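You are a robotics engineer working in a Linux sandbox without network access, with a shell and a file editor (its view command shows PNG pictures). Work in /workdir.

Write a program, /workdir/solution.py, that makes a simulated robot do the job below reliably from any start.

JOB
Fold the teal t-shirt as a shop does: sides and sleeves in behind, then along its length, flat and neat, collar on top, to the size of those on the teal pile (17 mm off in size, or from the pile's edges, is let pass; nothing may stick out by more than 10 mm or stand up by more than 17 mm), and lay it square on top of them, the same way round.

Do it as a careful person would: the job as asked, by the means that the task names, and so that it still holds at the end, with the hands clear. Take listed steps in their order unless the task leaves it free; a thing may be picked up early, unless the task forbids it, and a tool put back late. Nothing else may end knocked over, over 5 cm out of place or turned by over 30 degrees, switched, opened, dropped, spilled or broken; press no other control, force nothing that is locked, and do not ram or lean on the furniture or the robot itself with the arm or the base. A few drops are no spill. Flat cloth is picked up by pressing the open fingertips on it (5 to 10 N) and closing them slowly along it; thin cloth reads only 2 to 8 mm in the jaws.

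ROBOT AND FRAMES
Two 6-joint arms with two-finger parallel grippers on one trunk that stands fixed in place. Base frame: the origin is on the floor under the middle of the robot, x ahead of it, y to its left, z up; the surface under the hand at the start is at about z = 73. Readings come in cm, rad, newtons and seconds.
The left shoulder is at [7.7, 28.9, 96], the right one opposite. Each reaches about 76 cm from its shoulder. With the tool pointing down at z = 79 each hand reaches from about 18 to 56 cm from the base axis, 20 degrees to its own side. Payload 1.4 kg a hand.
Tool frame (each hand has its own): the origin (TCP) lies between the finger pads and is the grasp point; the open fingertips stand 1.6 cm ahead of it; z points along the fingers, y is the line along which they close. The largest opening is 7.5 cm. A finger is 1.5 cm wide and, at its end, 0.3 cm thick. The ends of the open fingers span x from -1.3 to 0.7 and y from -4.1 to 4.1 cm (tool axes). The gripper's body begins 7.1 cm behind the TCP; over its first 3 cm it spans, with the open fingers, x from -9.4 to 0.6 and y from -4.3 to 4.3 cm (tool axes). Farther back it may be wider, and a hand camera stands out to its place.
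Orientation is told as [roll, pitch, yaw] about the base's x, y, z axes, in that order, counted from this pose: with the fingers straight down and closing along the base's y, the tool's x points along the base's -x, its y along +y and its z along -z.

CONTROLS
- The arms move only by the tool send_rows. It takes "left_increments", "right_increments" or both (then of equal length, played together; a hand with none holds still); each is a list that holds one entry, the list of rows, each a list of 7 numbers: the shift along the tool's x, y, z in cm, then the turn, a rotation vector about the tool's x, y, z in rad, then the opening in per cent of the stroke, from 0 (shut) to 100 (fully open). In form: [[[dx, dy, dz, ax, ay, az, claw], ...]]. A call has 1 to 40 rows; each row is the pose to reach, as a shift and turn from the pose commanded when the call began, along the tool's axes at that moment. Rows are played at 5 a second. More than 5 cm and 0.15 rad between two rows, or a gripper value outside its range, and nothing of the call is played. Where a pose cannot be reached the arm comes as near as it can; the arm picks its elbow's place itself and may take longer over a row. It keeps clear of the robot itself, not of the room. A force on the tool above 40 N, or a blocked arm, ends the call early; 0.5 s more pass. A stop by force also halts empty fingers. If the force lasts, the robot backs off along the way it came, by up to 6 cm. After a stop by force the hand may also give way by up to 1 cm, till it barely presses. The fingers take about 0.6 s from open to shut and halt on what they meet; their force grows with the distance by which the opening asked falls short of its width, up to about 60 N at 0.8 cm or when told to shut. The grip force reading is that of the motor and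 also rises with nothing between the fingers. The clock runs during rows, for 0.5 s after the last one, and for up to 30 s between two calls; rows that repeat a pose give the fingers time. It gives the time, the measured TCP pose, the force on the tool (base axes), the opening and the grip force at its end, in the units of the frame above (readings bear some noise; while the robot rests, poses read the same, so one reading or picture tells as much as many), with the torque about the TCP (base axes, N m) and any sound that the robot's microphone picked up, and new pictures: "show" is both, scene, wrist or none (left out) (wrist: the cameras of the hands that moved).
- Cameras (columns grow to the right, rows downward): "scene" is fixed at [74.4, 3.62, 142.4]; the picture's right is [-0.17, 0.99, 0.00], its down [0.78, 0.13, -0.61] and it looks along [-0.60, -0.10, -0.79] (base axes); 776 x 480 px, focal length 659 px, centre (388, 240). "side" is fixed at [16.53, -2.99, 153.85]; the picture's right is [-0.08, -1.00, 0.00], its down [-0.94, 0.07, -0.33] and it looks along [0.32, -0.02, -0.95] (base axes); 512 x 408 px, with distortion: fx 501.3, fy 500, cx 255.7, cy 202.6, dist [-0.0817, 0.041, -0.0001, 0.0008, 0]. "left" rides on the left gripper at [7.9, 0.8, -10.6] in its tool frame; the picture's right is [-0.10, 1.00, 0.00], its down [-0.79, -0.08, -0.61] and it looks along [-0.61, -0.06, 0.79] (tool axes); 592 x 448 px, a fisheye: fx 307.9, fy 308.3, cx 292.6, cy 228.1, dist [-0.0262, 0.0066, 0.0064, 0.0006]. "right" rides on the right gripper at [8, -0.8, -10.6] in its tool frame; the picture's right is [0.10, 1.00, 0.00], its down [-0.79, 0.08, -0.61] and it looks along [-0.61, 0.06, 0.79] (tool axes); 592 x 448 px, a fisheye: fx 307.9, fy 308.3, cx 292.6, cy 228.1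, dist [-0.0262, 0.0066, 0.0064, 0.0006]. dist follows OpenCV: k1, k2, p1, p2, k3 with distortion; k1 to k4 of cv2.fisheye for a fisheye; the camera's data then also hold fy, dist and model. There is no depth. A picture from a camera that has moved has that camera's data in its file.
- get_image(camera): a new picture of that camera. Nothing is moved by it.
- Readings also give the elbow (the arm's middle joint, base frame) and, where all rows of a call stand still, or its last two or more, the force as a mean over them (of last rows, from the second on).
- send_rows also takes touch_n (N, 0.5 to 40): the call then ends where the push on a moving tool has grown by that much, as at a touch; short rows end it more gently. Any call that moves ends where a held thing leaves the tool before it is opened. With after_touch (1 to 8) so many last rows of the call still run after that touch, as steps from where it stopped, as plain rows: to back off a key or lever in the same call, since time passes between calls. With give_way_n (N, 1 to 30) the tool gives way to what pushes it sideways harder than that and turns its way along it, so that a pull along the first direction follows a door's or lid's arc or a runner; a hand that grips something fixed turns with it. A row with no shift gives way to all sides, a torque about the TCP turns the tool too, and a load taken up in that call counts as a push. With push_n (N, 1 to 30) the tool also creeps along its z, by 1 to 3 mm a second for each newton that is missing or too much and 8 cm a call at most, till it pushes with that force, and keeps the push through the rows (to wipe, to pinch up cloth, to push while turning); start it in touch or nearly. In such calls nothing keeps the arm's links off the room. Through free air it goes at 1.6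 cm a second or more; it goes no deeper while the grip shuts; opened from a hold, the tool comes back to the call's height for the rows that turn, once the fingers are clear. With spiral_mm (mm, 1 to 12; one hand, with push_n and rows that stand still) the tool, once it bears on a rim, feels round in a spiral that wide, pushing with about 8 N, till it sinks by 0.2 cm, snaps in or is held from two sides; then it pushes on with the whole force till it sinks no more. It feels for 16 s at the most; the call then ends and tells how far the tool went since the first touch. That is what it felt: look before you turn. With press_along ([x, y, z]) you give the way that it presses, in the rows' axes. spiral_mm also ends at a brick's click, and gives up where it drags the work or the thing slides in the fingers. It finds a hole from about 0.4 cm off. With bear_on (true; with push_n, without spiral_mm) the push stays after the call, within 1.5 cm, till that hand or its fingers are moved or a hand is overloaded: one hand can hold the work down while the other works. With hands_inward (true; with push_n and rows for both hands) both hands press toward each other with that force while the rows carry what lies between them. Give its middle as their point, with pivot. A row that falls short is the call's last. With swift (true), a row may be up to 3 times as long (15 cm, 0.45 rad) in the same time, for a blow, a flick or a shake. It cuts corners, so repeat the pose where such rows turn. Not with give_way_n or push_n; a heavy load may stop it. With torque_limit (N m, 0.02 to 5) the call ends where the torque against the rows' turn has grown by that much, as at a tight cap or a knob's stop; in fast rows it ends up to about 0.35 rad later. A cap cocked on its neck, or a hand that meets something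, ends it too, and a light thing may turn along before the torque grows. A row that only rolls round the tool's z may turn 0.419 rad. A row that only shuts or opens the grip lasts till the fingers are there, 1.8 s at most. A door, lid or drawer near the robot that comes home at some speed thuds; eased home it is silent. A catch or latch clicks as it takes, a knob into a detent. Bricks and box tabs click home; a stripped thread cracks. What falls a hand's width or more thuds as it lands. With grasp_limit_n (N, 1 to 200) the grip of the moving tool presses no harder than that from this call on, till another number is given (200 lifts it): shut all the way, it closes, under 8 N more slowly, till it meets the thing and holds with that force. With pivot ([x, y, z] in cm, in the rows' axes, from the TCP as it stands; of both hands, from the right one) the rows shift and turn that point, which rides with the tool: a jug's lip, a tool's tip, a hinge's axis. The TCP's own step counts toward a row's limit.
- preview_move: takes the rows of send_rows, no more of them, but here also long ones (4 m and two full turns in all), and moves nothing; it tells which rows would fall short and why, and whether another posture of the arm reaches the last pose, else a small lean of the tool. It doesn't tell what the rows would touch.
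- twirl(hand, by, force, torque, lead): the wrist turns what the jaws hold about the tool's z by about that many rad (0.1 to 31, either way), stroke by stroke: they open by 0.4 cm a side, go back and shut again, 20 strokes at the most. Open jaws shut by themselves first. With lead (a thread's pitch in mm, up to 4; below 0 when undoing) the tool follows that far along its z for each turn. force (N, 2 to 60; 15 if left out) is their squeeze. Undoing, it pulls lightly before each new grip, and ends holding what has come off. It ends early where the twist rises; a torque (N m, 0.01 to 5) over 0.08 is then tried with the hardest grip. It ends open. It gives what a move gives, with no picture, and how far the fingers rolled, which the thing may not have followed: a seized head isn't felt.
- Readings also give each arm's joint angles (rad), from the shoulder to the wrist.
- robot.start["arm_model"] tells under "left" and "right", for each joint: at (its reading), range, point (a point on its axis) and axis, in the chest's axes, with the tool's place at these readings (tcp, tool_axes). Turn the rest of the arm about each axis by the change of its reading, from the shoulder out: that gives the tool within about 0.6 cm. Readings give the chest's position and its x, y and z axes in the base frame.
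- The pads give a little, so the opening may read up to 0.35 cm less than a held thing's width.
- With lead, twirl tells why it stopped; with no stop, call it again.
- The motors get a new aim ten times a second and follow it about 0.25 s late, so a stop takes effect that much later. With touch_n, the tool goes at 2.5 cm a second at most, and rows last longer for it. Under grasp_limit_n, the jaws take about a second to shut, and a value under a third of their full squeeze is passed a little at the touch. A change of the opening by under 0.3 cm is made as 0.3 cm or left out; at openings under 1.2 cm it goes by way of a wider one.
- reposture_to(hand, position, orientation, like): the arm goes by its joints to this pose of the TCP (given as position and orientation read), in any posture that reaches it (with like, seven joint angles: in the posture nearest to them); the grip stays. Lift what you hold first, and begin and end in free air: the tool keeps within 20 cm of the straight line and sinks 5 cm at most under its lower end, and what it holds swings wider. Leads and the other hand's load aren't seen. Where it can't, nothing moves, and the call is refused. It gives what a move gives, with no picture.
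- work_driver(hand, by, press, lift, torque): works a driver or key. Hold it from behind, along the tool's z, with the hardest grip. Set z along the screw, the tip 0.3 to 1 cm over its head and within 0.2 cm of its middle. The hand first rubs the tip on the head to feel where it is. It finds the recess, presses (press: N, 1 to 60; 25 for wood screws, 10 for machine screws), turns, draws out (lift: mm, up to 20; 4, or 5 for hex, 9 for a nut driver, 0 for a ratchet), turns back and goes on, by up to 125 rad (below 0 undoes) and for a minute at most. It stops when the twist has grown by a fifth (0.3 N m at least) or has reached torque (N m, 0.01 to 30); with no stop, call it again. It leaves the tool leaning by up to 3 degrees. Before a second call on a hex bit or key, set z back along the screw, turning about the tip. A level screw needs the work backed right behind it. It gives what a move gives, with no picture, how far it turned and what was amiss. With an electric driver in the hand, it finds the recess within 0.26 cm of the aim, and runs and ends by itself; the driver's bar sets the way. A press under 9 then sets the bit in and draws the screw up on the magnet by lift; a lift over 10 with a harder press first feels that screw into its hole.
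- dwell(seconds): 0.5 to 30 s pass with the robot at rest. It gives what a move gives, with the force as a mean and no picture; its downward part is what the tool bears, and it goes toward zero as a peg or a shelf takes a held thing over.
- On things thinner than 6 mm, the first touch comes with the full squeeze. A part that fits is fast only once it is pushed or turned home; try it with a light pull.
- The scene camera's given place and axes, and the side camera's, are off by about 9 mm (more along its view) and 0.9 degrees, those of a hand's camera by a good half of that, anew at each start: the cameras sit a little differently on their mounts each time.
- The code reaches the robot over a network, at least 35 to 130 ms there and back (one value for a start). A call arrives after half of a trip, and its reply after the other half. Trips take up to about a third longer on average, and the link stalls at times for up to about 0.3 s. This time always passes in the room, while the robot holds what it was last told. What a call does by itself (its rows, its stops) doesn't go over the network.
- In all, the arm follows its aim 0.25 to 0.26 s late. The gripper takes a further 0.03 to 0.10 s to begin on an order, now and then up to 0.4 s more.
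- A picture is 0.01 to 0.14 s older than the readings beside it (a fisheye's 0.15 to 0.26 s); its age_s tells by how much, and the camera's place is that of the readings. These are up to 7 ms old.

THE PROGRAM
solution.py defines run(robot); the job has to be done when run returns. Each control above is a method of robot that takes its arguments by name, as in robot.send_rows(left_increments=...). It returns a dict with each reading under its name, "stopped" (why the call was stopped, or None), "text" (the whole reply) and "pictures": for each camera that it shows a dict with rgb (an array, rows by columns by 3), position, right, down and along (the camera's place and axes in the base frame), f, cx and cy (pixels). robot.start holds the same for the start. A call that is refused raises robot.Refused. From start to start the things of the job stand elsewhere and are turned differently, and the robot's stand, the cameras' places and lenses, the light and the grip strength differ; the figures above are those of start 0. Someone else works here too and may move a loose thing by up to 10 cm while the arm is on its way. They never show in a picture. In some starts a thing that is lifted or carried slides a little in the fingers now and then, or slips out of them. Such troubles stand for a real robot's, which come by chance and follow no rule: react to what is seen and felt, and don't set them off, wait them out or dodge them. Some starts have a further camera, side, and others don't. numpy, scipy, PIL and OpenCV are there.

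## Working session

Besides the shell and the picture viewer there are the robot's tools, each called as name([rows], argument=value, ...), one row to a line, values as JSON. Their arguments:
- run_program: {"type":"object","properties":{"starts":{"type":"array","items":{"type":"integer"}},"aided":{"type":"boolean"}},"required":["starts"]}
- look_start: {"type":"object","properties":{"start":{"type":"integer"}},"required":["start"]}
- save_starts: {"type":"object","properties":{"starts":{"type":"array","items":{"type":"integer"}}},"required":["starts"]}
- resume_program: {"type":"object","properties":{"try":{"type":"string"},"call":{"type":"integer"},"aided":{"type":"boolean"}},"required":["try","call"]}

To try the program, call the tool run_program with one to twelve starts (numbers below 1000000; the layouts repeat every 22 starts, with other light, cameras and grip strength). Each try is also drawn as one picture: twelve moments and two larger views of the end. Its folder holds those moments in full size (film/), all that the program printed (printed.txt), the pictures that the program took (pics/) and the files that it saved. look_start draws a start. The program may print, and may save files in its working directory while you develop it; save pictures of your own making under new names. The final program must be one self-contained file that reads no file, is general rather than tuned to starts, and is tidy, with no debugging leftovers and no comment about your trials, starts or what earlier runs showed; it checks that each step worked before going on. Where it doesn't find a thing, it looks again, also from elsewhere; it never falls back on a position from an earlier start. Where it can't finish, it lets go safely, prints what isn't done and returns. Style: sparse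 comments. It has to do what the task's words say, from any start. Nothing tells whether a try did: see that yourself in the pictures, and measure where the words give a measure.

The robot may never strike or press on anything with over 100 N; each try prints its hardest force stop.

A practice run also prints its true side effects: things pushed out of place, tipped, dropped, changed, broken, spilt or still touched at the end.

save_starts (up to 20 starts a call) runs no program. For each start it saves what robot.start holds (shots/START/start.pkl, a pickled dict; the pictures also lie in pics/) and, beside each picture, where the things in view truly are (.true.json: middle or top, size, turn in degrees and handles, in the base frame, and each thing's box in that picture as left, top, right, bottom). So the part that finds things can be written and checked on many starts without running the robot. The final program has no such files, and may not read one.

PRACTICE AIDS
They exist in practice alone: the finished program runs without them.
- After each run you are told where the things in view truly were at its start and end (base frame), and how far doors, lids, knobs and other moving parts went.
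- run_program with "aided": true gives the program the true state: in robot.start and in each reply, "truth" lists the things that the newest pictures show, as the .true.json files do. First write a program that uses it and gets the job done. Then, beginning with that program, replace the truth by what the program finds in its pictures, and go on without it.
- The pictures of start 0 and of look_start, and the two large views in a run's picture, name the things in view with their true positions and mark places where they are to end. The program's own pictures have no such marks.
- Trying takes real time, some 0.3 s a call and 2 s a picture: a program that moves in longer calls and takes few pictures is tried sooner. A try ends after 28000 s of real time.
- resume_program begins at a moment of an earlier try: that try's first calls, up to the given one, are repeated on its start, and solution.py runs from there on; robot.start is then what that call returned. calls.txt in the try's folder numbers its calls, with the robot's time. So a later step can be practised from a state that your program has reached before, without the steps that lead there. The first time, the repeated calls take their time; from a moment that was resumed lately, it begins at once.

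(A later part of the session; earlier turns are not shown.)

```bash
cd /workdir; cat src/c_job.py
```

```text
WORK = Frame((27.4, 0, TABLE), 0.)
SLACK = 0.7
NEAREST, SHOULDER_REACH = 28.6, 61.
OVERVIEW = (-6, 0, 20)
GRIP = 8
DETOUR = np.array([(41., -10., TABLE), (50., -3., TABLE)])
TUNE = dict(end_sleeve=1.2, end_hem=1.2, first=45, last=130, land=2.4, sweep=4., over=2., spread=0.6, balance=9.8, high=7., gap=5.5, tilts=(12, 35), push=5, grip=8)


class Job:
    def __init__(self, robot):
        self.hands = Hands(robot)
        self.home_errors = None
        self.views = []
        self.pile = None
        self.drags = 0

    def go_home(self):
        ways = {}
        for h in HANDS:
            arm = self.hands[h]
            if self.home_errors:
                arm.errors = self.home_errors[h]
            tip = arm.goal.tip
            ways[h] = [Step(tip + 4 * UP - 3 * arm.outward(tip))] * int(tip[2] < TABLE + 15)
            ways[h].append(Step(np.array([35, SIGN[h] * 22, TABLE + 26]), tool(0, (-rad(4), 0)), 0.))
        return self.hands.go(ways, 4.5, 0.14, rest=2, look=True, grasp_limit_n=200)

    def find_pile(self):
        arm = self.hands['left']
        for x, y in ((30, 42), (40, 32), (30, 54), (44, 52), (26, 32)):
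            tip = np.array([x, y, TABLE + 26])
            R = arm.leaning(tip, lambda t: tool(0, -rad(t) * arm.outward(tip)), 3)
            view, = self.hands.go({'left': [Step(tip, R, 0.)]}, 4.5, rest=2, look=True)
            frame = find_pile(view, (45, 45), 40)
            if frame:
                Print(frame).fit([view], (8, 4, 2))
                self.pile = frame
                return
        raise Impasse('the teal pile was not found')

    def find_shirt(self):
        for _ in range(2):
            self.views = self.go_home()
            shirt = find_shirt(self.views, self.pile)
            if shirt:
                first = self.home_errors is None
                shirt.fit(self.views, (40, 30, 15, 8, 4, 3), (0.4, 3.) if first else (0.2, 0.7))
                if first:
                    for view in self.views:
                        view.arm.adopt(view)
                        view.moved = np.zeros(6)
                    self.home_errors = {h: self.hands[h].errors for h in HANDS}
                shirt.misfit = misfit(shirt, self.views, self.pile)
                return shirt
        raise Impasse('the shirt was not found')

    def aim(self, shirt, views):
        """Refine the outline and the hands' poses by close views."""
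        shirt.fit(self.views + views, (30, 15, 8, 4, 3), (0.3, 1.2))
        if min(view.agreement for view in views) < 0.5:
            raise Setback('the shirt is not where it was')
        for view in views:
            view.arm.adopt(view)

    def drag(self, shirt):
        """Pull the flat shirt toward the work place by whichever edge leads."""
        S = shirt.frame
        low = {v: max(5, (28.2 - S(0, v)[0]) / S.u[0]) for v in (-13.5, 13.5)}
        edges = {'collar': (0, (35, 17), (35, -17), (5, 5)), 'hem': (180, (3, 12), (3, -12), (10, 10)),
                 'right': (-90, (low[-13.5], -13.5), (30, -19), (35, 12)),
                 'left': (90, (30, 19), (low[13.5], 13.5), (12, 35))}
        pulls = {name: np.array([[np.cos(a), np.sin(a), ((u - MIDDLE) * np.sin(a) - v * np.cos(a)) / GYRATION]
                                 for u, v in spots for a in rad([way - 40, way + 40])]).T
                 for name, (way, *spots, _) in edges.items()}
        plans = []
        for names in [(n,) for n in edges] + [(a, b) for a in ('collar', 'hem', 'right') for b in ('right', 'left')
                                              if a != b]:
            A = np.hstack([pulls[n] for n in names])
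            x, left_over = nnls(np.vstack([A, np.full(A.shape[1], 0.06)]), np.r_[S.twist_to(WORK), 0])
            twist = A[:, :4] @ x[:4]
            if np.linalg.norm(twist) > 0.5:
                plans.append((left_over + 0.7 * len(names), names[0], twist))
        _, name, twist = min(plans, key=lambda plan: plan[0])
        twist = twist + SLACK * unit(twist)
        T, spots, rolls = S.slid(twist), dict(zip(HANDS, edges[name][1:3])), dict(zip(HANDS, edges[name][3]))
        count = int(max(np.linalg.norm(S(*spot) - T(*spot)) for spot in spots.values()) / 1.3) + 2
        above, slide = {}, {}
        for h, spot in spots.items():
            arm = self.hands[h]
            R0, R1 = (arm.leaning(p, lambda t: tool(0, [0, SIGN[h] * rad(rolls[h]), 0] - rad(t) * arm.outward(p)))
                      for p in (S(*spot), T(*spot)))
            z = clearance(R0, 0.6) + 0.2
            above[h] = [Step(np.array([32, SIGN[h] * 12, TABLE + 12]), R0, 0.6)] * (rolls[h] > 30)
            above[h] += [Step(S(*spot, 7), R0, 0.6), Step(S(*spot, z + 1.8))]
            slide[h] = [Step(S(*spot, z + dz), R0, 0.6) for dz in (1.2, 0.6, 0)]
            taut = 0.3 * unit(T(*spot) - T(*spots[OTHER[h]]))
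            for k in np.arange(count + 1) / count:
                R = blend(R0, R1, k)
                slide[h].append(Step(S.slid(k * twist)(*spot, clearance(R, 0.6) + 0.2) + k * taut, R, 0.6, 3))
        self.hands.go(above, 4)
        self.hands.play(slide)

    def pinch(self, spots, gap, push, depth=0., drift=0.):
        """Press the open fingertips on the cloth, close them along it and lift a little.

        spots gives for each hand the middle of the jaws, the direction into the cloth and the hand's posture.
        """
        def at(h, opening, inward, z=0.):
            middle, into, R = spots[h]
            return middle + inward * gap / 2 * into + (clearance(R, opening) + depth + z) * UP

        self.hands.go({h: [Step(at(h, gap, 0, 1.2), spots[h][2]), Step(at(h, gap, 0)), Step(push=push)]
                       for h in spots}, 0.6, grasp_limit_n=GRIP)
        ks = np.linspace(0, 1, int(gap / 0.5) + 1)[1:]
        self.hands.play({h: [Step(at(h, gap * (1 - k), drift * k), spots[h][2], gap * (1 - k), push) for k in ks]
                         for h in spots}, grasp_limit_n=GRIP)
        self.hands.go({h: [Step(at(h, 0, 1, 1))] for h in spots}, 0.8, holding=spots)

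    def fold_side(self, shirt, own):
        """One hand takes the cuff, the other the corner of the hem, and both lay the side over the back."""
        other, g, gap = OTHER[own], SIGN[own], 4.5
        nominal = {own: np.array([32.3, g * 24.7]), other: np.array([3., g * 16.65])}

        def jaws(h):
            return shirt.frame(*nominal[h] + shirt.near(*nominal[h]) + [0, g * (0.7 - gap / 2)])

        S = shirt.frame
        R = {own: self.hands[own].leaning(jaws(own), lambda t: S.tool(-t, g), 18),
             other: self.hands[other].leaning(jaws(other), lambda t: S.tool(0, g, -8 * g) @ mat([0, -rad(t), 0]),
                                              0, 15, 1)}
        self.aim(shirt, self.hands.go({
            own: [Step(jaws(own) + 6 * UP, R[own], gap), Step(jaws(own) + 2.7 * UP)],
            other: [Step(S(5, -g * 6, 14), S.tool(0, -g * 20), gap),
                    Step(jaws(other) - 3 * g * S.v + 5 * UP, S.tool(0, -g * 15)),
                    Step(jaws(other) + 2.7 * UP, R[other])]}, 4, rest=2, look=True))
        S = shirt.frame
        self.pinch({h: (jaws(h), -g * S.v, R[h]) for h in HANDS}, gap, 7)
        paths = {}
        for h, (u, v) in nominal.items():
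            begin = g * S.local(self.hands[h].goal.tip)[1]
            end = 2 * HALF_WIDTH - (g * v + 0.7 - gap) + TUNE['end_sleeve' if h == own else 'end_hem']
            radius = (begin - end) / 2
            if h == own:
                R1 = self.hands[h].leaning(S(u, g * end, 2), lambda t: S.tool(
                    -min(t, 36), g * max(0, t - 36) + g * min(t, 36) * 0.3, -g * 12), 0, 66, 2.5)
                height, land, turned = 0.55 * radius, 1.8 if shirt.stage == 'flat' else 2.3, 2.6
            else:
                R1, height, land, turned = S.tool(0, -g * 45), 2.5, 1.8, 1.3
            paths[h] = [Step(S(u, g * (end + radius * (1 + np.cos(a))),
                               1.2 + (land - 1.2) * a / np.pi + height * np.sin(a)), blend(R[h], R1, a / turned), 0.)
                        for a in np.pi * np.arange(1, 17) / 16]
        self.hands.play(paths, holding=HANDS)
        self.hands.go({h: [Step(gap=1.6), Step(), Step(path[-1].tip - 2.5 * g * S.v + 0.8 * UP),
                           Step(path[-1].tip - 3 * g * S.v + 3 * UP - 2 * (h == own) * S.u)]
                       for h, path in paths.items()}, 1.5)

    def slide(self, A, B, via=(), turn=0., push=5, depth=0.6):
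        """The left hand presses its open fingers on the cloth at the frame A and takes it to B.

        Cloth that slides turns without wrinkling, so the turn is spread over the way.
        """
        arm, gap = self.hands['left'], 7.4
        way = [A.o, *via, B.o]
        way[-1] = B.o + SLACK * unit(B.o - way[-2])
        length = np.linalg.norm(np.diff(way, axis=0), axis=1).sum()
        points = [A.o, *curve(way, int(length / 1.3) + 2)]
        frames = [Frame(point, A.yaw + min(1, k) * (B.yaw - A.yaw) + rad(turn))
                  for point, k in zip(points, np.linspace(0, 1.15, len(points)))]

        def posture(F, lean):
            return F.tool(-lean * F.u @ arm.outward(F.o))

        needed = {i: arm.least(frames[i].o, lambda t: posture(frames[i], t), 0, 36, 2)
                  for i in range(len(frames) - 1, -1, -3)}
        postures = [posture(F, max(lean - 1.5 * abs(i - j) for j, lean in needed.items()))
                    for i, F in enumerate(frames)]
        path = [Step(F(0, 0, depth + clearance(R, gap)), R, gap, push) for F, R in zip(frames, postures)]
        tip, R = path[0][:2]
        self.hands.go({'left': [Step(tip + 10 * UP, R, gap), Step(tip + 4 * UP)],
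                       'right': [Step(np.array([30, -36, TABLE + 22]))]}, 4)
        self.hands.play({'left': arm.line([Step(tip), path[0]], 0.8) + path[1:] + path[-1:]})
        self.hands.go({'left': [Step(arm.goal.tip + 6 * UP)]}, 2)

    def draw_near(self, shirt):
        """Pull the strip toward the robot till its shoulders are in easy reach."""
        S = shirt.axis(0, 42)
        way = S(42.5, 0)[0] - SHOULDER_REACH
        A = S.at(NEAREST + way - S.o[0], 0)
        aside = np.clip(S(42.5, 0)[1] - A.o[1], -way / 2, way / 2)
        self.slide(A, Frame(A.o + [-way, aside, 0], A.yaw - aside / 30), push=4, depth=0.3)

    def fold_length(self, shirt):
        """Lift the shoulders, draw the strip away from the robot and lay the collar down beyond the hem."""
        gap, first, last, top = 4.6, TUNE['first'], TUNE['last'], 16.5
        S = shirt.axis(0, 42)

        def across(h, turn):
            return np.sin(rad(turn)) * S.u + SIGN[h] * np.cos(rad(turn)) * S.v

        def posture(h, turn, lean, tilt, back=0.):
            tipped = mat(-rad(back) * S.v) @ mat(rad(tilt) * np.cross(UP, across(h, turn)))
            return tipped @ S.tool(0, 0, -SIGN[h] * turn) @ mat([0, -rad(lean), 0])

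        def jaws(h):
            corner = np.array([42.5, SIGN[h] * HALF_WIDTH])
            return shirt.frame(*corner + shirt.near(*corner)) - (gap / 2 - 0.8) * across(h, first)

        lean = {h: self.hands[h].least(jaws(h), lambda t: posture(h, first, t, 5), 33, 36) for h in HANDS}
        R = {h: posture(h, first, lean[h], 5) for h in HANDS}
        above = {h: jaws(h) - 2 * self.hands[h].outward(jaws(h)) + 6.5 * UP for h in HANDS}
        self.aim(shirt, self.hands.go({h: [Step(above[h] - 4 * S.u + 4 * UP, R[h], gap), Step(above[h])]
                                       for h in HANDS}, 4, rest=2, look=True))
        self.hands.go({h: [Step(jaws(h) + 3.5 * UP)] for h in HANDS})
        self.pinch({h: (jaws(h), -across(h, first), R[h]) for h in HANDS}, gap, 7, 0.2)

        S = shirt.axis(0, 42)
        grips = {h: S.local(self.hands[h].goal.tip) for h in HANDS}
        hem = 32.5 - S.o[0]
        end, crease, far, paths = hem - TUNE['over'], hem + 19.5, hem + 35.8, {}
        for h, (u, v) in grips.items():
            wide = v + SIGN[h] * TUNE['spread']
            keys = [(u, 1.8, v, first, lean[h], 5, 0), (u + 0.5 * (far - u), 6, v, first + 15, 32, 0, 24),
                    (far, 11, wide, 80, 35, 0, 44), (far - 2.5, top - 1, wide, 90, 32, 0, 44),
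                    (crease, top, wide, 90, 30, 0, 12), ((crease + end) / 2 - 1, 11.7, wide, (90 + last) / 2, 30, 0, 3),
                    (end, TUNE['land'], wide, last, 34, 0, 8)]
            paths[h] = [Step(S(u, v, z), posture(h, *angles), 0.) for u, z, v, *angles in curve(keys, 28)]
        views = self.hands.play({h: path[:16] + path[15:16] for h, path in paths.items()}, look=True, holding=HANDS)

        shirt.frame = Frame(shirt.frame.o + (hem - shirt.end(S, 0)) * S.u, shirt.frame.yaw)
        shirt.used = (shirt.mix @ shirt.nominal)[:, 0] < 15
        shirt.fit(views, (40, 25, 12, 6, 3), (0.3, 1.2))
        off = np.zeros(3)
        if min(view.agreement for view in views) > 0.5:
            lower = shirt.axis(0, 15)
            off = np.clip(lower(shirt.end(lower, 0), 0) - S(hem, 0), -3.5, 3.5)
        self.hands.play({h: [step._replace(tip=step.tip + min(1, i / 6) * off) for i, step in enumerate(path[16:], 1)]
                         for h, path in paths.items()}, holding=HANDS, look=TUNE.get('look'))
        ends = {h: self.hands[h].goal.tip - TUNE['sweep'] * across(h, last) for h in HANDS}
        self.hands.go({h: [Step(gap=1.8), Step(), Step(ends[h] + 0.3 * UP),
                           Step(ends[h] + SIGN[h] * S.v + 1.5 * S.u + 4 * UP)] for h in HANDS}, 1.2)

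    def hover(self, P, spots):
        """What the left hand sees when it points at spots of a frame, each from its distance."""
        arm, views = self.hands['left'], []
        for u, v, distance in spots:
            for lean in range(-12, 60, 3):
                R = P.tool(-lean)
                tip = P(u, v) - distance * R[:, 2]
                if arm.reaches(tip, R, 1.5):
                    break
            views += self.hands.go({'left': [Step(tip, R, 0.)]}, 4, 0.14, rest=2, look=True, grasp_limit_n=200)
        return views

    def survey(self):
        """Measure the pile, and the left hand's errors over it."""
        arm = self.hands['left']
        views = self.hover(self.pile, (OVERVIEW, (-5, -8, 13), (-3, 5, 5)))
        frame = find_pile(views[0], self.pile.o, 13)
        dots = frame and Print(frame).fit(views, (12, 8, 4, 2), (0.3, 2.))
        if not dots or min(view.agreement for view in views) < 0.3:
            raise Setback('the pile is not where it was')
        arm.adopt(views[0])
        self.overview_errors = arm.errors
        arm.adopt(views[-1])
        self.pile, self.pile_errors = dots.frame, arm.errors
        self.hands.go({'left': [Step(arm.goal.tip + 10 * UP)]}, 4)

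    def bring_beside(self, packet):
        """Turn the folded shirt the pile's way round and slide it to the pile's right."""
        arm, P = self.hands['left'], self.pile
        B = P.at(0, -26.5, -PILE_HEIGHT)
        for _ in range(3):
            A = packet.middle()
            A = Frame(A.o, B.yaw + (A.yaw - B.yaw + 1.5 * np.pi) % (2 * np.pi) - 1.5 * np.pi)
            via, turn = (DETOUR, 35) if abs(A.yaw - B.yaw) > 1 else ([B(-2, -6)], 0)
            self.slide(A, B, via, turn, TUNE['push'])
            arm.errors = self.pile_errors
            views = self.hover(B, (OVERVIEW, (-4, 7.5, 8)))
            packet = find_shirt(views, P, ['packet'])
            if not packet:
                raise Setback('the folded shirt is not beside the pile')
            packet.fit(views, (30, 15, 8, 4, 3), (0.3, 1.))
            arm.adopt(views[-1])
            A = packet.middle()
            self.pattern = chest(views[0], A)
            if np.linalg.norm(A.o - B.o) < 2.5 and abs(A.yaw - B.yaw) < rad(7):
                break
        return packet

    def scoop(self, edge, gap):
        """One finger pins the folded shirt while the other slides along the table, in under its left edge."""
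        arm, (first, last) = self.hands['left'], TUNE['tilts']
        lean = arm.least(edge(0, -2), lambda t: edge.rolled(-t, last), 0, 36)

        def step(opening, z=0.2, push=0.):
            tilt = last + (first - last) * opening / gap
            R = edge.rolled(-lean, tilt)
            return Step(edge(0, 1 - gap + opening / 2 * np.cos(rad(tilt)), clearance(R, opening) + z), R, opening, push)

        self.hands.go({'left': [step(gap, 8), step(gap, 4)]}, 4)
        self.hands.go({'left': [step(gap, 1.2), step(gap), step(gap, push=8)]}, 0.6, grasp_limit_n=GRIP)
        path = [step(opening, push=8) for opening in np.arange(gap - 0.5, 1.4, -0.5)]
        self.hands.play({'left': path + path[-1:] + [step(0.8, push=8)._replace(gap=0.)] * 4}, grasp_limit_n=TUNE['grip'])
        self.hands.go({'left': [Step(arm.goal.tip + UP), Step(arm.goal.tip + 5 * UP + 0.5 * edge.v)]}, 1., rest=1,
                      holding=['left'], look=True)

    def tow(self, packet):
        """Take the folded shirt's left side where it balances and draw it up onto the pile."""
        arm, P, gap, high = self.hands['left'], self.pile, TUNE['gap'], TUNE['high']
        S = packet.middle()
        u = packet.end(S, 0) + TUNE['balance']
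        half = (packet.edge(CENTRE + u, 1) + packet.edge(CENTRE + u, -1)) / 2
        self.scoop(S.at(u, half), gap)
        arm.errors = self.pile_errors
        (u0, v0), R0 = P.local(arm.goal.tip), arm.goal.R
        v1 = half + 3.4 - gap
        way = curve([(v0, arm.goal.tip[2] - P.o[2], 0, u0), (-15, 4.3, 0.5, (u0 + 2 * u) / 3), (-5, high - 1.5, 0.8, u),
                     (v1 - 3.5, high, 1, u), (v1 - 1.2, high - 2.5, 1, u), (v1, 1.8, 1, u)], 27)
        end = P(u, v1 + 4, 3)
        R1 = next((R for R in (P.rolled(ahead, left) for left in range(40, -31, -4) for ahead in (-10, -20, 0, 10, 20))
                   if (end + R @ arm.lens)[0] > 21 and arm.reaches(end, R, 2) and arm.reaches(P(u, v1 - 3, high), R, 2)), R0)
        self.hands.play({'left': [Step(P(u, v, z), blend(R0, R1, k), 0.) for v, z, k, u in way]}, holding=['left'])
        tip = arm.goal.tip + 4 * P.v
        self.hands.go({'left': [Step(gap=2.5), Step(), Step(tip + 2.2 * UP), Step(tip - 3 * P.v + 9 * UP)]}, 1.5)

    def placed(self):
        """The frame at the middle of the shirt on the pile, told by its print."""
        self.hands['left'].errors = self.overview_errors
        view, = self.hover(self.pile, [OVERVIEW])
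        score, frame = find_again(self.pattern, view, self.pile)
        frame.score = score
        if score < 0.4:
            raise Impasse('the shirt does not lie flat on the pile')
        return frame

    def recover(self):
        self.hands.go({h: [Step(gap=2.5), Step(), Step(self.hands[h].goal.tip + 4 * UP)] for h in HANDS}, 1.5)

    def step(self):
        shirt = self.find_shirt()
        if shirt.stage == 'flat':
            off = shirt.frame.o - WORK.o
            if self.drags < 5 and (not -1.1 < off[0] < 2 or abs(off[1]) > 2 or abs(shirt.frame.yaw) > rad(3)):
                self.drags += 1
                self.drag(shirt)
            else:
                self.fold_side(shirt, 'left')
        elif shirt.stage == 'half':
            self.fold_side(shirt, 'right')
        elif shirt.stage == 'strip' and shirt.frame(42.5, 0)[0] > SHOULDER_REACH + 1.8:
            self.draw_near(shirt)
        elif shirt.stage == 'strip':
            self.fold_length(shirt)
        else:
            self.survey()
            self.packet = self.bring_beside(shirt)
            self.tow(self.packet)
            self.final = self.placed()
            return True

    def do(self):
        self.find_pile()
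        setbacks = 0
        for _ in range(14):
            try:
                if self.step():
                    return
            except Setback as setback:
                setbacks += 1
                self.recover()
                if setbacks > 3:
                    raise Impasse(setback)
        raise Impasse('the shirt does not take the folds')


def run(robot):
    job = Job(robot)
    try:
        job.do()
    except (Impasse, Setback, robot.Refused) as trouble:
        print('Not done:', trouble)
```

```bash
cd /workdir; cat src/dbg.py; echo ------; cat src/x8.py; echo -----; cat dev/off.py; echo ----; cat dev/pp.py; echo ----; cat dev/t24.py
```

```text
# ---- development hooks ----
import os, sys, time, pickle, traceback, copy
np.set_printoptions(precision=2, suppress=True, linewidth=200)
START = int(os.getcwd().split('start')[-1].split('_')[0]) if 'start' in os.getcwd() else 0
DBG = dict(n=0, t0=time.time(), last=None, job=None, truth={})
def log(*a):
    with open('log.txt', 'a') as f: print(*a, file=f)
def _truth(name='teal t-shirt'): return DBG['truth'].get(name)
def _caller():
    f = sys._getframe(2)
    while f and f.f_code.co_name in ('send', 'play', 'go', '_send', '_fit', '<dictcomp>', '<listcomp>'): f = f.f_back
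    return f.f_code.co_name
def _note(r):
    for t in sorted(r.get('truth') or [], key=lambda t: t['centre'][2]):
        if t['name'] == 'teal t-shirt' or t['centre'][2] > 75.5: DBG['truth'][t['name']] = t
_send0 = Hands.send
def _send(self, paths, options):
    if options.get('show') and DBG.get('both'): options = dict(options, show='both')
    r = _send0(self, paths, options); DBG['n'] += 1; DBG['last'] = r; tag = _caller(); _note(r)
    log(f"#{DBG['n']} {tag} t={r['t']:.1f} real={time.time()-DBG['t0']:.0f} {r['stopped'] or ''}", ' '.join(l[:10] + l[55:] for l in r['text'].split('\n') if 'out of reach' in l))
    for h in paths:
        A = self[h]; p, R = A.pose()
        log('   ', h[0], p, 'err', p - A.goal.tip, np.degrees(vec(R @ A.goal.R.T)).round(1), 'F', r[h + '_contact_force'], 'w', r[h + '_width'], 'g', r[h + '_grip_force'])
    for t in r.get('truth') or []:
        if t['name'] == 'teal t-shirt' and r.get('pictures'): log('    T', t.get('own_corners'), t.get('neck'), 'top', t.get('top_z'))
    J = DBG['job']
    if r.get('pictures') and J:
        pickle.dump(dict(r=dict(r), arms={h: {**A.__dict__, 'goal': tuple(A.goal)} for h, A in self.arms.items()}, tag=tag, hands=list(paths),
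                         home=J.home_errors, pile=J.pile and (J.pile.o, J.pile.yaw), pile_errors=getattr(J, 'pile_errors', None), truth=DBG['truth']), open(f"c{DBG['n']:03d}.pkl", 'wb'))
    return r
Hands.send = _send
_fit0 = Shape.fit
def _fit(self, views, *a):
    t0 = time.process_time(); _fit0(self, views, *a); F = self.frame
    log('  FIT', _caller(), getattr(self, 'stage', 'print'), F.o, np.degrees(F.yaw).round(1), f'cpu {time.process_time()-t0:.2f}')
    for v in views: log('      view', v.moved[:3], np.degrees(v.moved[3:]).round(1), 'agree', round(v.agreement, 2))
    if isinstance(self, Outline):
        log('      du', self.offset[:, 0].round(1)); log('      dv', self.offset[:, 1].round(1)); t = _truth()
        if t: log('      neck err', (self.neck() - t['neck'])[:2], 'corners', [F.local(np.array(c)).round(1).tolist() for c in t['own_corners']])
    else:
        t = _truth('folded teal t-shirt')
        if t: log('      pile true in fit', F.local(np.array(t['centre'])), round((t['yaw'] + 90 - np.degrees(F.yaw) + 180) % 360 - 180, 1))
    return self
Shape.fit = _fit
_misfit0 = misfit
def misfit(*a):
    m = _misfit0(*a); log('      misfit', m); return m
def rel():
    t, p = _truth(), _truth('folded teal t-shirt')
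    if not (t and p): return
    Q = Frame((*p['centre'][:2], 77.2), rad(p['yaw'] + 90)); f = lambda x: ((np.array(x) - Q.o) @ np.c_[Q.u, Q.v, UP]).round(1).tolist()
    log('REL centre', f(t['centre']), 'corners', f(t['corners']), 'neck', f(t['neck']), 'hem', f(t['own_corners'][:2]), 'top', round(t['top_z'] - 77.2, 1))
_rec0 = Job.recover
def _rec(self): log('SETBACK', repr(sys.exc_info()[1])); _rec0(self)
Job.recover = _rec
_init0 = Job.__init__
def _init(self, robot): _init0(self, robot); DBG['job'] = self; _note(robot.start)
Job.__init__ = _init
def restore(robot, run, n):
    d = pickle.load(open(f'/workdir/runs/{run[:3]}_start{run[4:]}/c{int(n):03d}.pkl', 'rb')); J = Job.__new__(Job); H = J.hands = Hands.__new__(Hands); H.robot = robot; H.arms = {}
    for h in HANDS:
        A = H.arms[h] = Arm.__new__(Arm); A.__dict__.update(d['arms'][h]); A.goal = Step(*A.goal)
    J.home_errors, J.pile, J.pile_errors = d['home'], d['pile'] and Frame(*d['pile']), d['pile_errors']
    J.views = [View(d['r']['pictures'][h], H[h]) for h in d['hands']]; DBG.update(n=int(n), job=J, last=d['r'], truth=d['truth']); return J
_run0 = run
def run(robot):
    try: globals().get('experiment', _run0)(robot)
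    except Exception: log(traceback.format_exc()); print('error')
------


def report(J, tag, more=True):
    F = J.placed(); log('PLACED', tag, round(float(F.score), 2), J.pile.local(F.o), np.degrees(F.yaw - J.pile.yaw).round(1)); state(J, tag); rel()
    if more: J.hover(J.pile, [(-3, -7, 15), (-3, 7, 15)])
    return F
def state(J, tag):
    P = J.pile; t, p = _truth(), _truth('folded teal t-shirt'); f = lambda x: ((np.array(x) - P.o) @ np.c_[P.u, P.v, UP]).round(1).tolist()
    log('STATE', tag, 'c', f(t['centre']), 'corners', f(t['corners']), 'neck', f(t['neck']), 'hem', f(t['own_corners'][:2]), 'top', round(t['top_z'] - 77.2, 1), 'pile', f(p['centre'])[:2], round(p['yaw'] + 90 - np.degrees(P.yaw), 1))
def pat(J, F, spots, z0=1.2):
    arm = J.hands['left']; arm.errors = J.pile_errors
    for u, v in spots:
        R = arm.leaning(F(u, v), lambda t: F.tool(-t), 0)
        J.hands.go({'left': [Step(F(u, v, 6), R, 0.)]}, 4)
        J.hands.go({'left': [Step(F(u, v, z0)), Step(push=2.), Step(push=2.), Step(F(u, v, 6))]}, 1.2)
def experiment(robot):
    k = START // 22
    TUNE.update(end_hem=[-0.2, -1.2][k % 2], high=[7., 6.][k // 2 % 2], push=[5, 3.5][k // 6 % 2])
    TUNE.update([dict(gap=4.5, tilts=(18, 35)), dict(gap=5.5, tilts=(12, 35)), dict(gap=6.5, tilts=(10, 35), grip=14)][k % 3]); log(TUNE)
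    J = Job(robot); J.placed0 = J.placed; J.placed = lambda: None; J.do(); J.placed = J.placed0
    try: F = report(J, 'tow')
    except Impasse: state(J, 'wrecked'); return
    pat(J, F, [(-8.5, 6.5), (-8.5, -6.5), (-2, 6.5), (-2, -6.5)]); report(J, 'pat')
-----
import sys,os,pickle,re,glob; sys.path[:0]=['/workdir','/workdir/dev']
os.makedirs('/tmp/t10',exist_ok=True); os.chdir('/tmp/t10')
from solution import *
import solution as SOL
SOL.log=lambda *a: None
def runs(prefix):
    return [prefix[:3]+'_'+d.split('start')[1] for d in sorted(glob.glob(f'/workdir/runs/{prefix[:3]}_start{prefix[4:] or "*"}'),key=lambda d:int(d.split('start')[1]))]
def path(run): return f'/workdir/runs/{run[:3]}_start{run[4:]}'
def calls(run,tag=None):
    return [int(n) for n,t in re.findall(r'^#(\d+) (\S+)',open(path(run)+'/log.txt').read(),re.M) if tag in(None,t) and os.path.exists(path(run)+f'/c{int(n):03d}.pkl')]
def at(run,n): return restore(None,run,n)
def true_pile():
    p=DBG['truth']['folded teal t-shirt']; return Frame((*p['centre'][:2],77.2),rad(p['yaw']+90))
def ortho(view,F,ur,vr,z=0,k=12):
    U,V=np.meshgrid(np.arange(ur[1],ur[0],-1/k),np.arange(vr[1],vr[0],-1/k),indexing='ij'); q=view.project(F(U,V,z)).astype(np.float32)
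    im=cv2.remap(view.picture['rgb'],q[...,0],q[...,1],cv2.INTER_CUBIC)[...,::-1]
    return np.clip(im*(170/np.percentile(view.picture['rgb'],90)),0,255).astype(np.uint8).copy(), (lambda u,v:(int((vr[1]-v)*k),int((ur[1]-u)*k)))
def sheet(ims,cols,name='m.png'):
    ims=list(ims)+[ims[0]*0]*(-len(ims)%cols); cv2.imwrite('/workdir/dev/'+name,np.vstack([np.hstack(ims[i:i+cols]) for i in range(0,len(ims),cols)]))
def heights(views,F,ur,vr,zs,k=6,win=4.):
    U,V=np.meshgrid(np.arange(ur[1],ur[0],-1/k),np.arange(vr[1],vr[0],-1/k),indexing='ij'); G=lambda a,s:cv2.GaussianBlur(a,(0,0),s)
    gs=[np.log(v.picture['rgb'].astype(np.float32).sum(2)+10) for v in views]; sc=[]
    for z in zs:
        o=[]
        for v,g in zip(views,gs):
            q=v.project(F(U,V,z)).astype(np.float32); a=cv2.remap(G(g,0.7),q[...,0],q[...,1],cv2.INTER_LINEAR); a=a-G(a,2.5); o.append(a/np.sqrt(G(a*a,2.5)+2e-5))
        sc.append(sum(G(o[i]*o[j],win) for i in range(len(o)) for j in range(i))/(len(o)*(len(o)-1)/2))
    sc=np.array(sc); from scipy.ndimage import gaussian_filter1d,median_filter
    sc=gaussian_filter1d(sc,1,axis=0); return median_filter(np.array(zs)[sc.argmax(0)],5),sc.max(0)
def colour(Z,C,lo=0,hi=6):
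    im=cv2.applyColorMap(np.clip((Z-lo)/(hi-lo)*255,0,255).astype(np.uint8),cv2.COLORMAP_TURBO); im[C<0.2]//=4; return im
----
import sys,pickle,cv2,numpy as np,glob,re
# pp.py cols width runs(013_43,...) tag[:nth]/cam,... [crop]
cols,w=int(sys.argv[1]),int(sys.argv[2]); ims=[]
for run in sys.argv[3].split(','):
  for d in sorted(glob.glob(f'/workdir/runs/{run[:3]}_start{run[4:] or "*"}'),key=lambda d:int(d.split('start')[1])):
    calls=re.findall(r'^#(\d+) (\S+)',open(d+'/log.txt').read(),re.M)
    for spec in sys.argv[4].split(','):
        spec,cams=spec.split('/'); tag,_,nth=spec.partition(':'); ns=[int(tag)] if tag.isdigit() else [int(n) for n,t in calls if t==tag and glob.glob(d+f'/c{int(n):03d}.pkl')]
        for c in cams:
            c={'l':'left','r':'right','s':'scene','d':'side'}[c]
            try: n=ns[int(nth or -1)]; r=pickle.load(open(d+f'/c{n:03d}.pkl','rb')); i=r['r']['pictures'][c]['rgb'][...,::-1].copy()
            except Exception: ims.append(np.zeros((10,w,3),np.uint8)); continue
            i=np.clip(i*(160/np.percentile(i,90)),0,255).astype(np.uint8)
            if len(sys.argv)>5 and c in('left','right'): x0,y0,x1,y1=map(int,sys.argv[5].split(',')); i=i[y0:y1,x0:x1]
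            i=cv2.resize(i,(w,int(w*i.shape[0]/i.shape[1])),interpolation=cv2.INTER_AREA if w<i.shape[1] else cv2.INTER_CUBIC)
            cv2.putText(i,f"{d.split('/')[-1].replace('start','')} #{n} {r['tag']} {c}",(4,14),0,0.45,(0,255,255),1); ims.append(i)
h=max(i.shape[0] for i in ims); out=np.zeros((h*((len(ims)+cols-1)//cols),w*cols,3),np.uint8)
for k,i in enumerate(ims): out[k//cols*h:k//cols*h+i.shape[0],k%cols*w:k%cols*w+w]=i
cv2.imwrite('/workdir/dev/m.png',out)
----
exec(open('/workdir/dev/off.py').read())
ims=[]; idx=[int(x) for x in sys.argv[2].split(',')]
for run in sum((runs(r) for r in sys.argv[1].split(',')),[]):
    T=open(path(run)+'/log.txt').read(); tw=[int(n) for n in re.findall(r'^#(\d+) tow',T,re.M)]
    if not tw: continue
    hs=[n for n in calls(run,'hover') if n>tw[-1]]
    for i in idx:
        try: n=hs[i]
        except IndexError: n=hs[-1] if hs else None
        if n is None: continue
        J=at(run,n); t=DBG['truth']['teal t-shirt']; P=true_pile()
        im,f=ortho(J.views[0],P,(-16,16),(-14,14),1.5,int(sys.argv[4]) if len(sys.argv)>4 else 10.7); cv2.putText(im,run+f" #{n} {t['top_z']-77.2:.1f}",(4,14),0,0.5,(0,255,255),1)
        cv2.rectangle(im,f(11.45,9.45),f(-11.45,-9.45),(0,255,255),1)
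        for c in P.local(np.array(t['corners'])): cv2.circle(im,f(*c),3,(0,0,255),-1)
        ims.append(im)
sheet(ims,int(sys.argv[3]))
```

```bash
cd /workdir; python3 dev/pp.py 4 400 030 scoop/l; cp dev/m.png dev/m1.png; ls runs/030_start25 runs/030_start25/film | head -80; sed -n '/#.* scoop/,$p' runs/030_start25/log.txt | cut -c1-260
```

```text
runs/030_start25:
c001.pkl
c002.pkl
c005.pkl
c006.pkl
c012.pkl
c013.pkl
c019.pkl
c023.pkl
c024.pkl
c029.pkl
c032.pkl
c033.pkl
c034.pkl
c035.pkl
c040.pkl
c041.pkl
c045.pkl
c046.pkl
c050.pkl
c053.pkl
c054.pkl
c055.pkl
calls.txt
film
film.png
log.txt
pics
printed.txt
solution.py

runs/030_start25/film:
00_0s.png
01_16s.png
02_40s.png
03_54s.png
04_77s.png
05_89s.png
06_97s.png
07_119s.png
08_133s.png
09_160s.png
10_180s.png
11_194s.png
#47 scoop t=166.0 real=1743  
    l [32.06 13.86 77.28] err [-0.92  0.63 -0.31] [1.4 2.2 0.3] F [-0.1, -1.8, 2.3] w 5.51 g 0.1
#48 scoop t=169.0 real=1767  
    l [32.79 13.33 73.67] err [-0.18  0.1  -0.13] [ 0.3  0.1 -0.4] F [0.9, -0.5, 12.6] w 5.51 g 0.0
#49 scoop t=172.2 real=1812  
    l [32.64 14.67 73.53] err [-0.58  3.78  0.07] [8.  2.8 2.4] F [0.3, 14.9, 30.3] w 2.0 g 5.2
#50 scoop t=174.1 real=1843  
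    l [33.33 11.64 78.36] err [ 0.16  0.25 -0.11] [ 0.4 -0.6 -0.6] F [0.7, -1.1, -5.2] w 1.04 g 6.4
    T [[43.2, 10.1, 74.8], [42.4, 7.6, 74.3], [38.0, 0.8, 74.5], [31.8, 8.0, 73.5]] [45.3, 9.7, 73.8] top 81.0
#51 tow t=180.3 real=1923  
    l [29.12 38.93 79.1 ] err [ 0.1 -0.2  0.1] [-0.7  0.   0.4] F [-2.9, -4.7, 2.8] w 1.0 g 6.6
#52 tow t=183.3 real=1945  
    l [28.67 40.15 87.86] err [-0.21  0.03 -0.14] [ 0.4 -0.  -0.6] F [0.4, 1.4, -3.6] w 2.52 g 0.1
#53 hover t=185.2 real=1948  
    l [29.82 31.19 96.92] err [ 0.05 -0.4   0.16] [-0.6 -0.6 -0.1] F [0.0, -0.4, -4.8] w 0.0 g 44.0
    T [[39.0, 34.6, 78.2], [38.1, 30.3, 78.3], [32.8, 23.8, 78.8], [27.5, 32.9, 78.2]] [41.0, 33.2, 77.4] top 81.6
PLACED tow 0.75 [-0.47  0.35] -6.0
STATE tow c [-1.6, -0.2, 1.5] corners [[8.9, 8.5, 1.6], [-8.7, 9.8, 1.2], [-10.9, -8.5, 0.9], [8.5, -10.0, 2.2]] neck [9.5, 0.1, 0.2] hem [[7.7, 1.7, 1.0], [6.2, -2.4, 1.1]] top 4.4 pile [0.4, 0.1] -0.8
REL centre [-2.1, -0.4, 1.5] corners [[8.4, 8.5, 1.6], [-9.3, 9.6, 1.2], [-11.2, -8.8, 0.9], [8.2, -10.0, 2.2]] neck [9.1, 0.1, 0.2] hem [[7.3, 1.7, 1.0], [5.8, -2.4, 1.1]] top 4.4
#54 hover t=187.0 real=1951  
    l [32.3  24.82 91.39] err [-0.36 -0.1  -0.49] [ 0.3  1.2 -0.2] F [-5.6, 1.6, -0.9] w 0.0 g 43.3
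    T [[39.0, 34.6, 78.2], [38.1, 30.3, 78.3], [32.8, 23.8, 78.8], [27.5, 32.9, 78.2]] [41.0, 33.2, 77.4] top 81.6
#55 hover t=188.8 real=1954  
    l [30.77 38.95 91.64] err [ 0.01  0.16 -0.24] [-0.3 -0.3  0.6] F [-6.6, -2.1, -1.0] w 0.0 g 43.6
    T [[39.0, 34.6, 78.2], [38.1, 30.3, 78.3], [32.8, 23.8, 78.8], [27.5, 32.9, 78.2]] [41.0, 33.2, 77.4] top 81.6
#56 pat t=190.2 real=1956  
    l [22.05 38.37 83.34] err [-0.32  0.01  0.14] [0.1 0.4 0.3] F [6.2, 0.4, 0.0] w 0.0 g 43.6
#57 pat t=193.0 real=1971  
    l [22.75 38.53 83.33] err [0.37 0.18 0.13] [ 0.6 -1.2 -0.4] F [-0.1, -0.7, -4.8] w 0.0 g 44.1
#58 pat t=194.0 real=1972  left hand n: row 2 (row 2: the arm would meet the robot's body; short by 2.5 cm and 0.0 rad)
    l [22.26 34.34 83.33] err [-0.53  8.98  0.13] [-0.1  0.1 -0.6] F [3.7, 1.0, -1.1] w 0.0 g 43.5
Traceback (most recent call last):
  File "solution.py", line 1095, in run
    try: globals().get('experiment', _run0)(robot)
         ~~~~~~~~~~~~~~~~~~~~~~~~~~~~~~~~~~^^^^^^^
  File "solution.py", line 1119, in experiment
    pat(J, F, [(-8.5, 6.5), (-8.5, -6.5), (-2, 6.5), (-2, -6.5)]); report(J, 'pat')
    ~~~^^^^^^^^^^^^^^^^^^^^^^^^^^^^^^^^^^^^^^^^^^^^^^^^^^^^^^^^^^
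  File "solution.py", line 1110, in pat
    J.hands.go({'left': [Step(F(u, v, 6), R, 0.)]}, 4)
    ~~~~~~~~~~^^^^^^^^^^^^^^^^^^^^^^^^^^^^^^^^^^^^^^^^
  File "solution.py", line 313, in go
    return self.play({h: path + path[-1:] * rest for h, path in paths.items()}, **options)
           ~~~~~~~~~^^^^^^^^^^^^^^^^^^^^^^^^^^^^^^^^^^^^^^^^^^^^^^^^^^^^^^^^^^^^^^^^^^^^^^
  File "solution.py", line 303, in play
    raise Setback(stop)
<run_path>.Setback: a pose was out of reach
```

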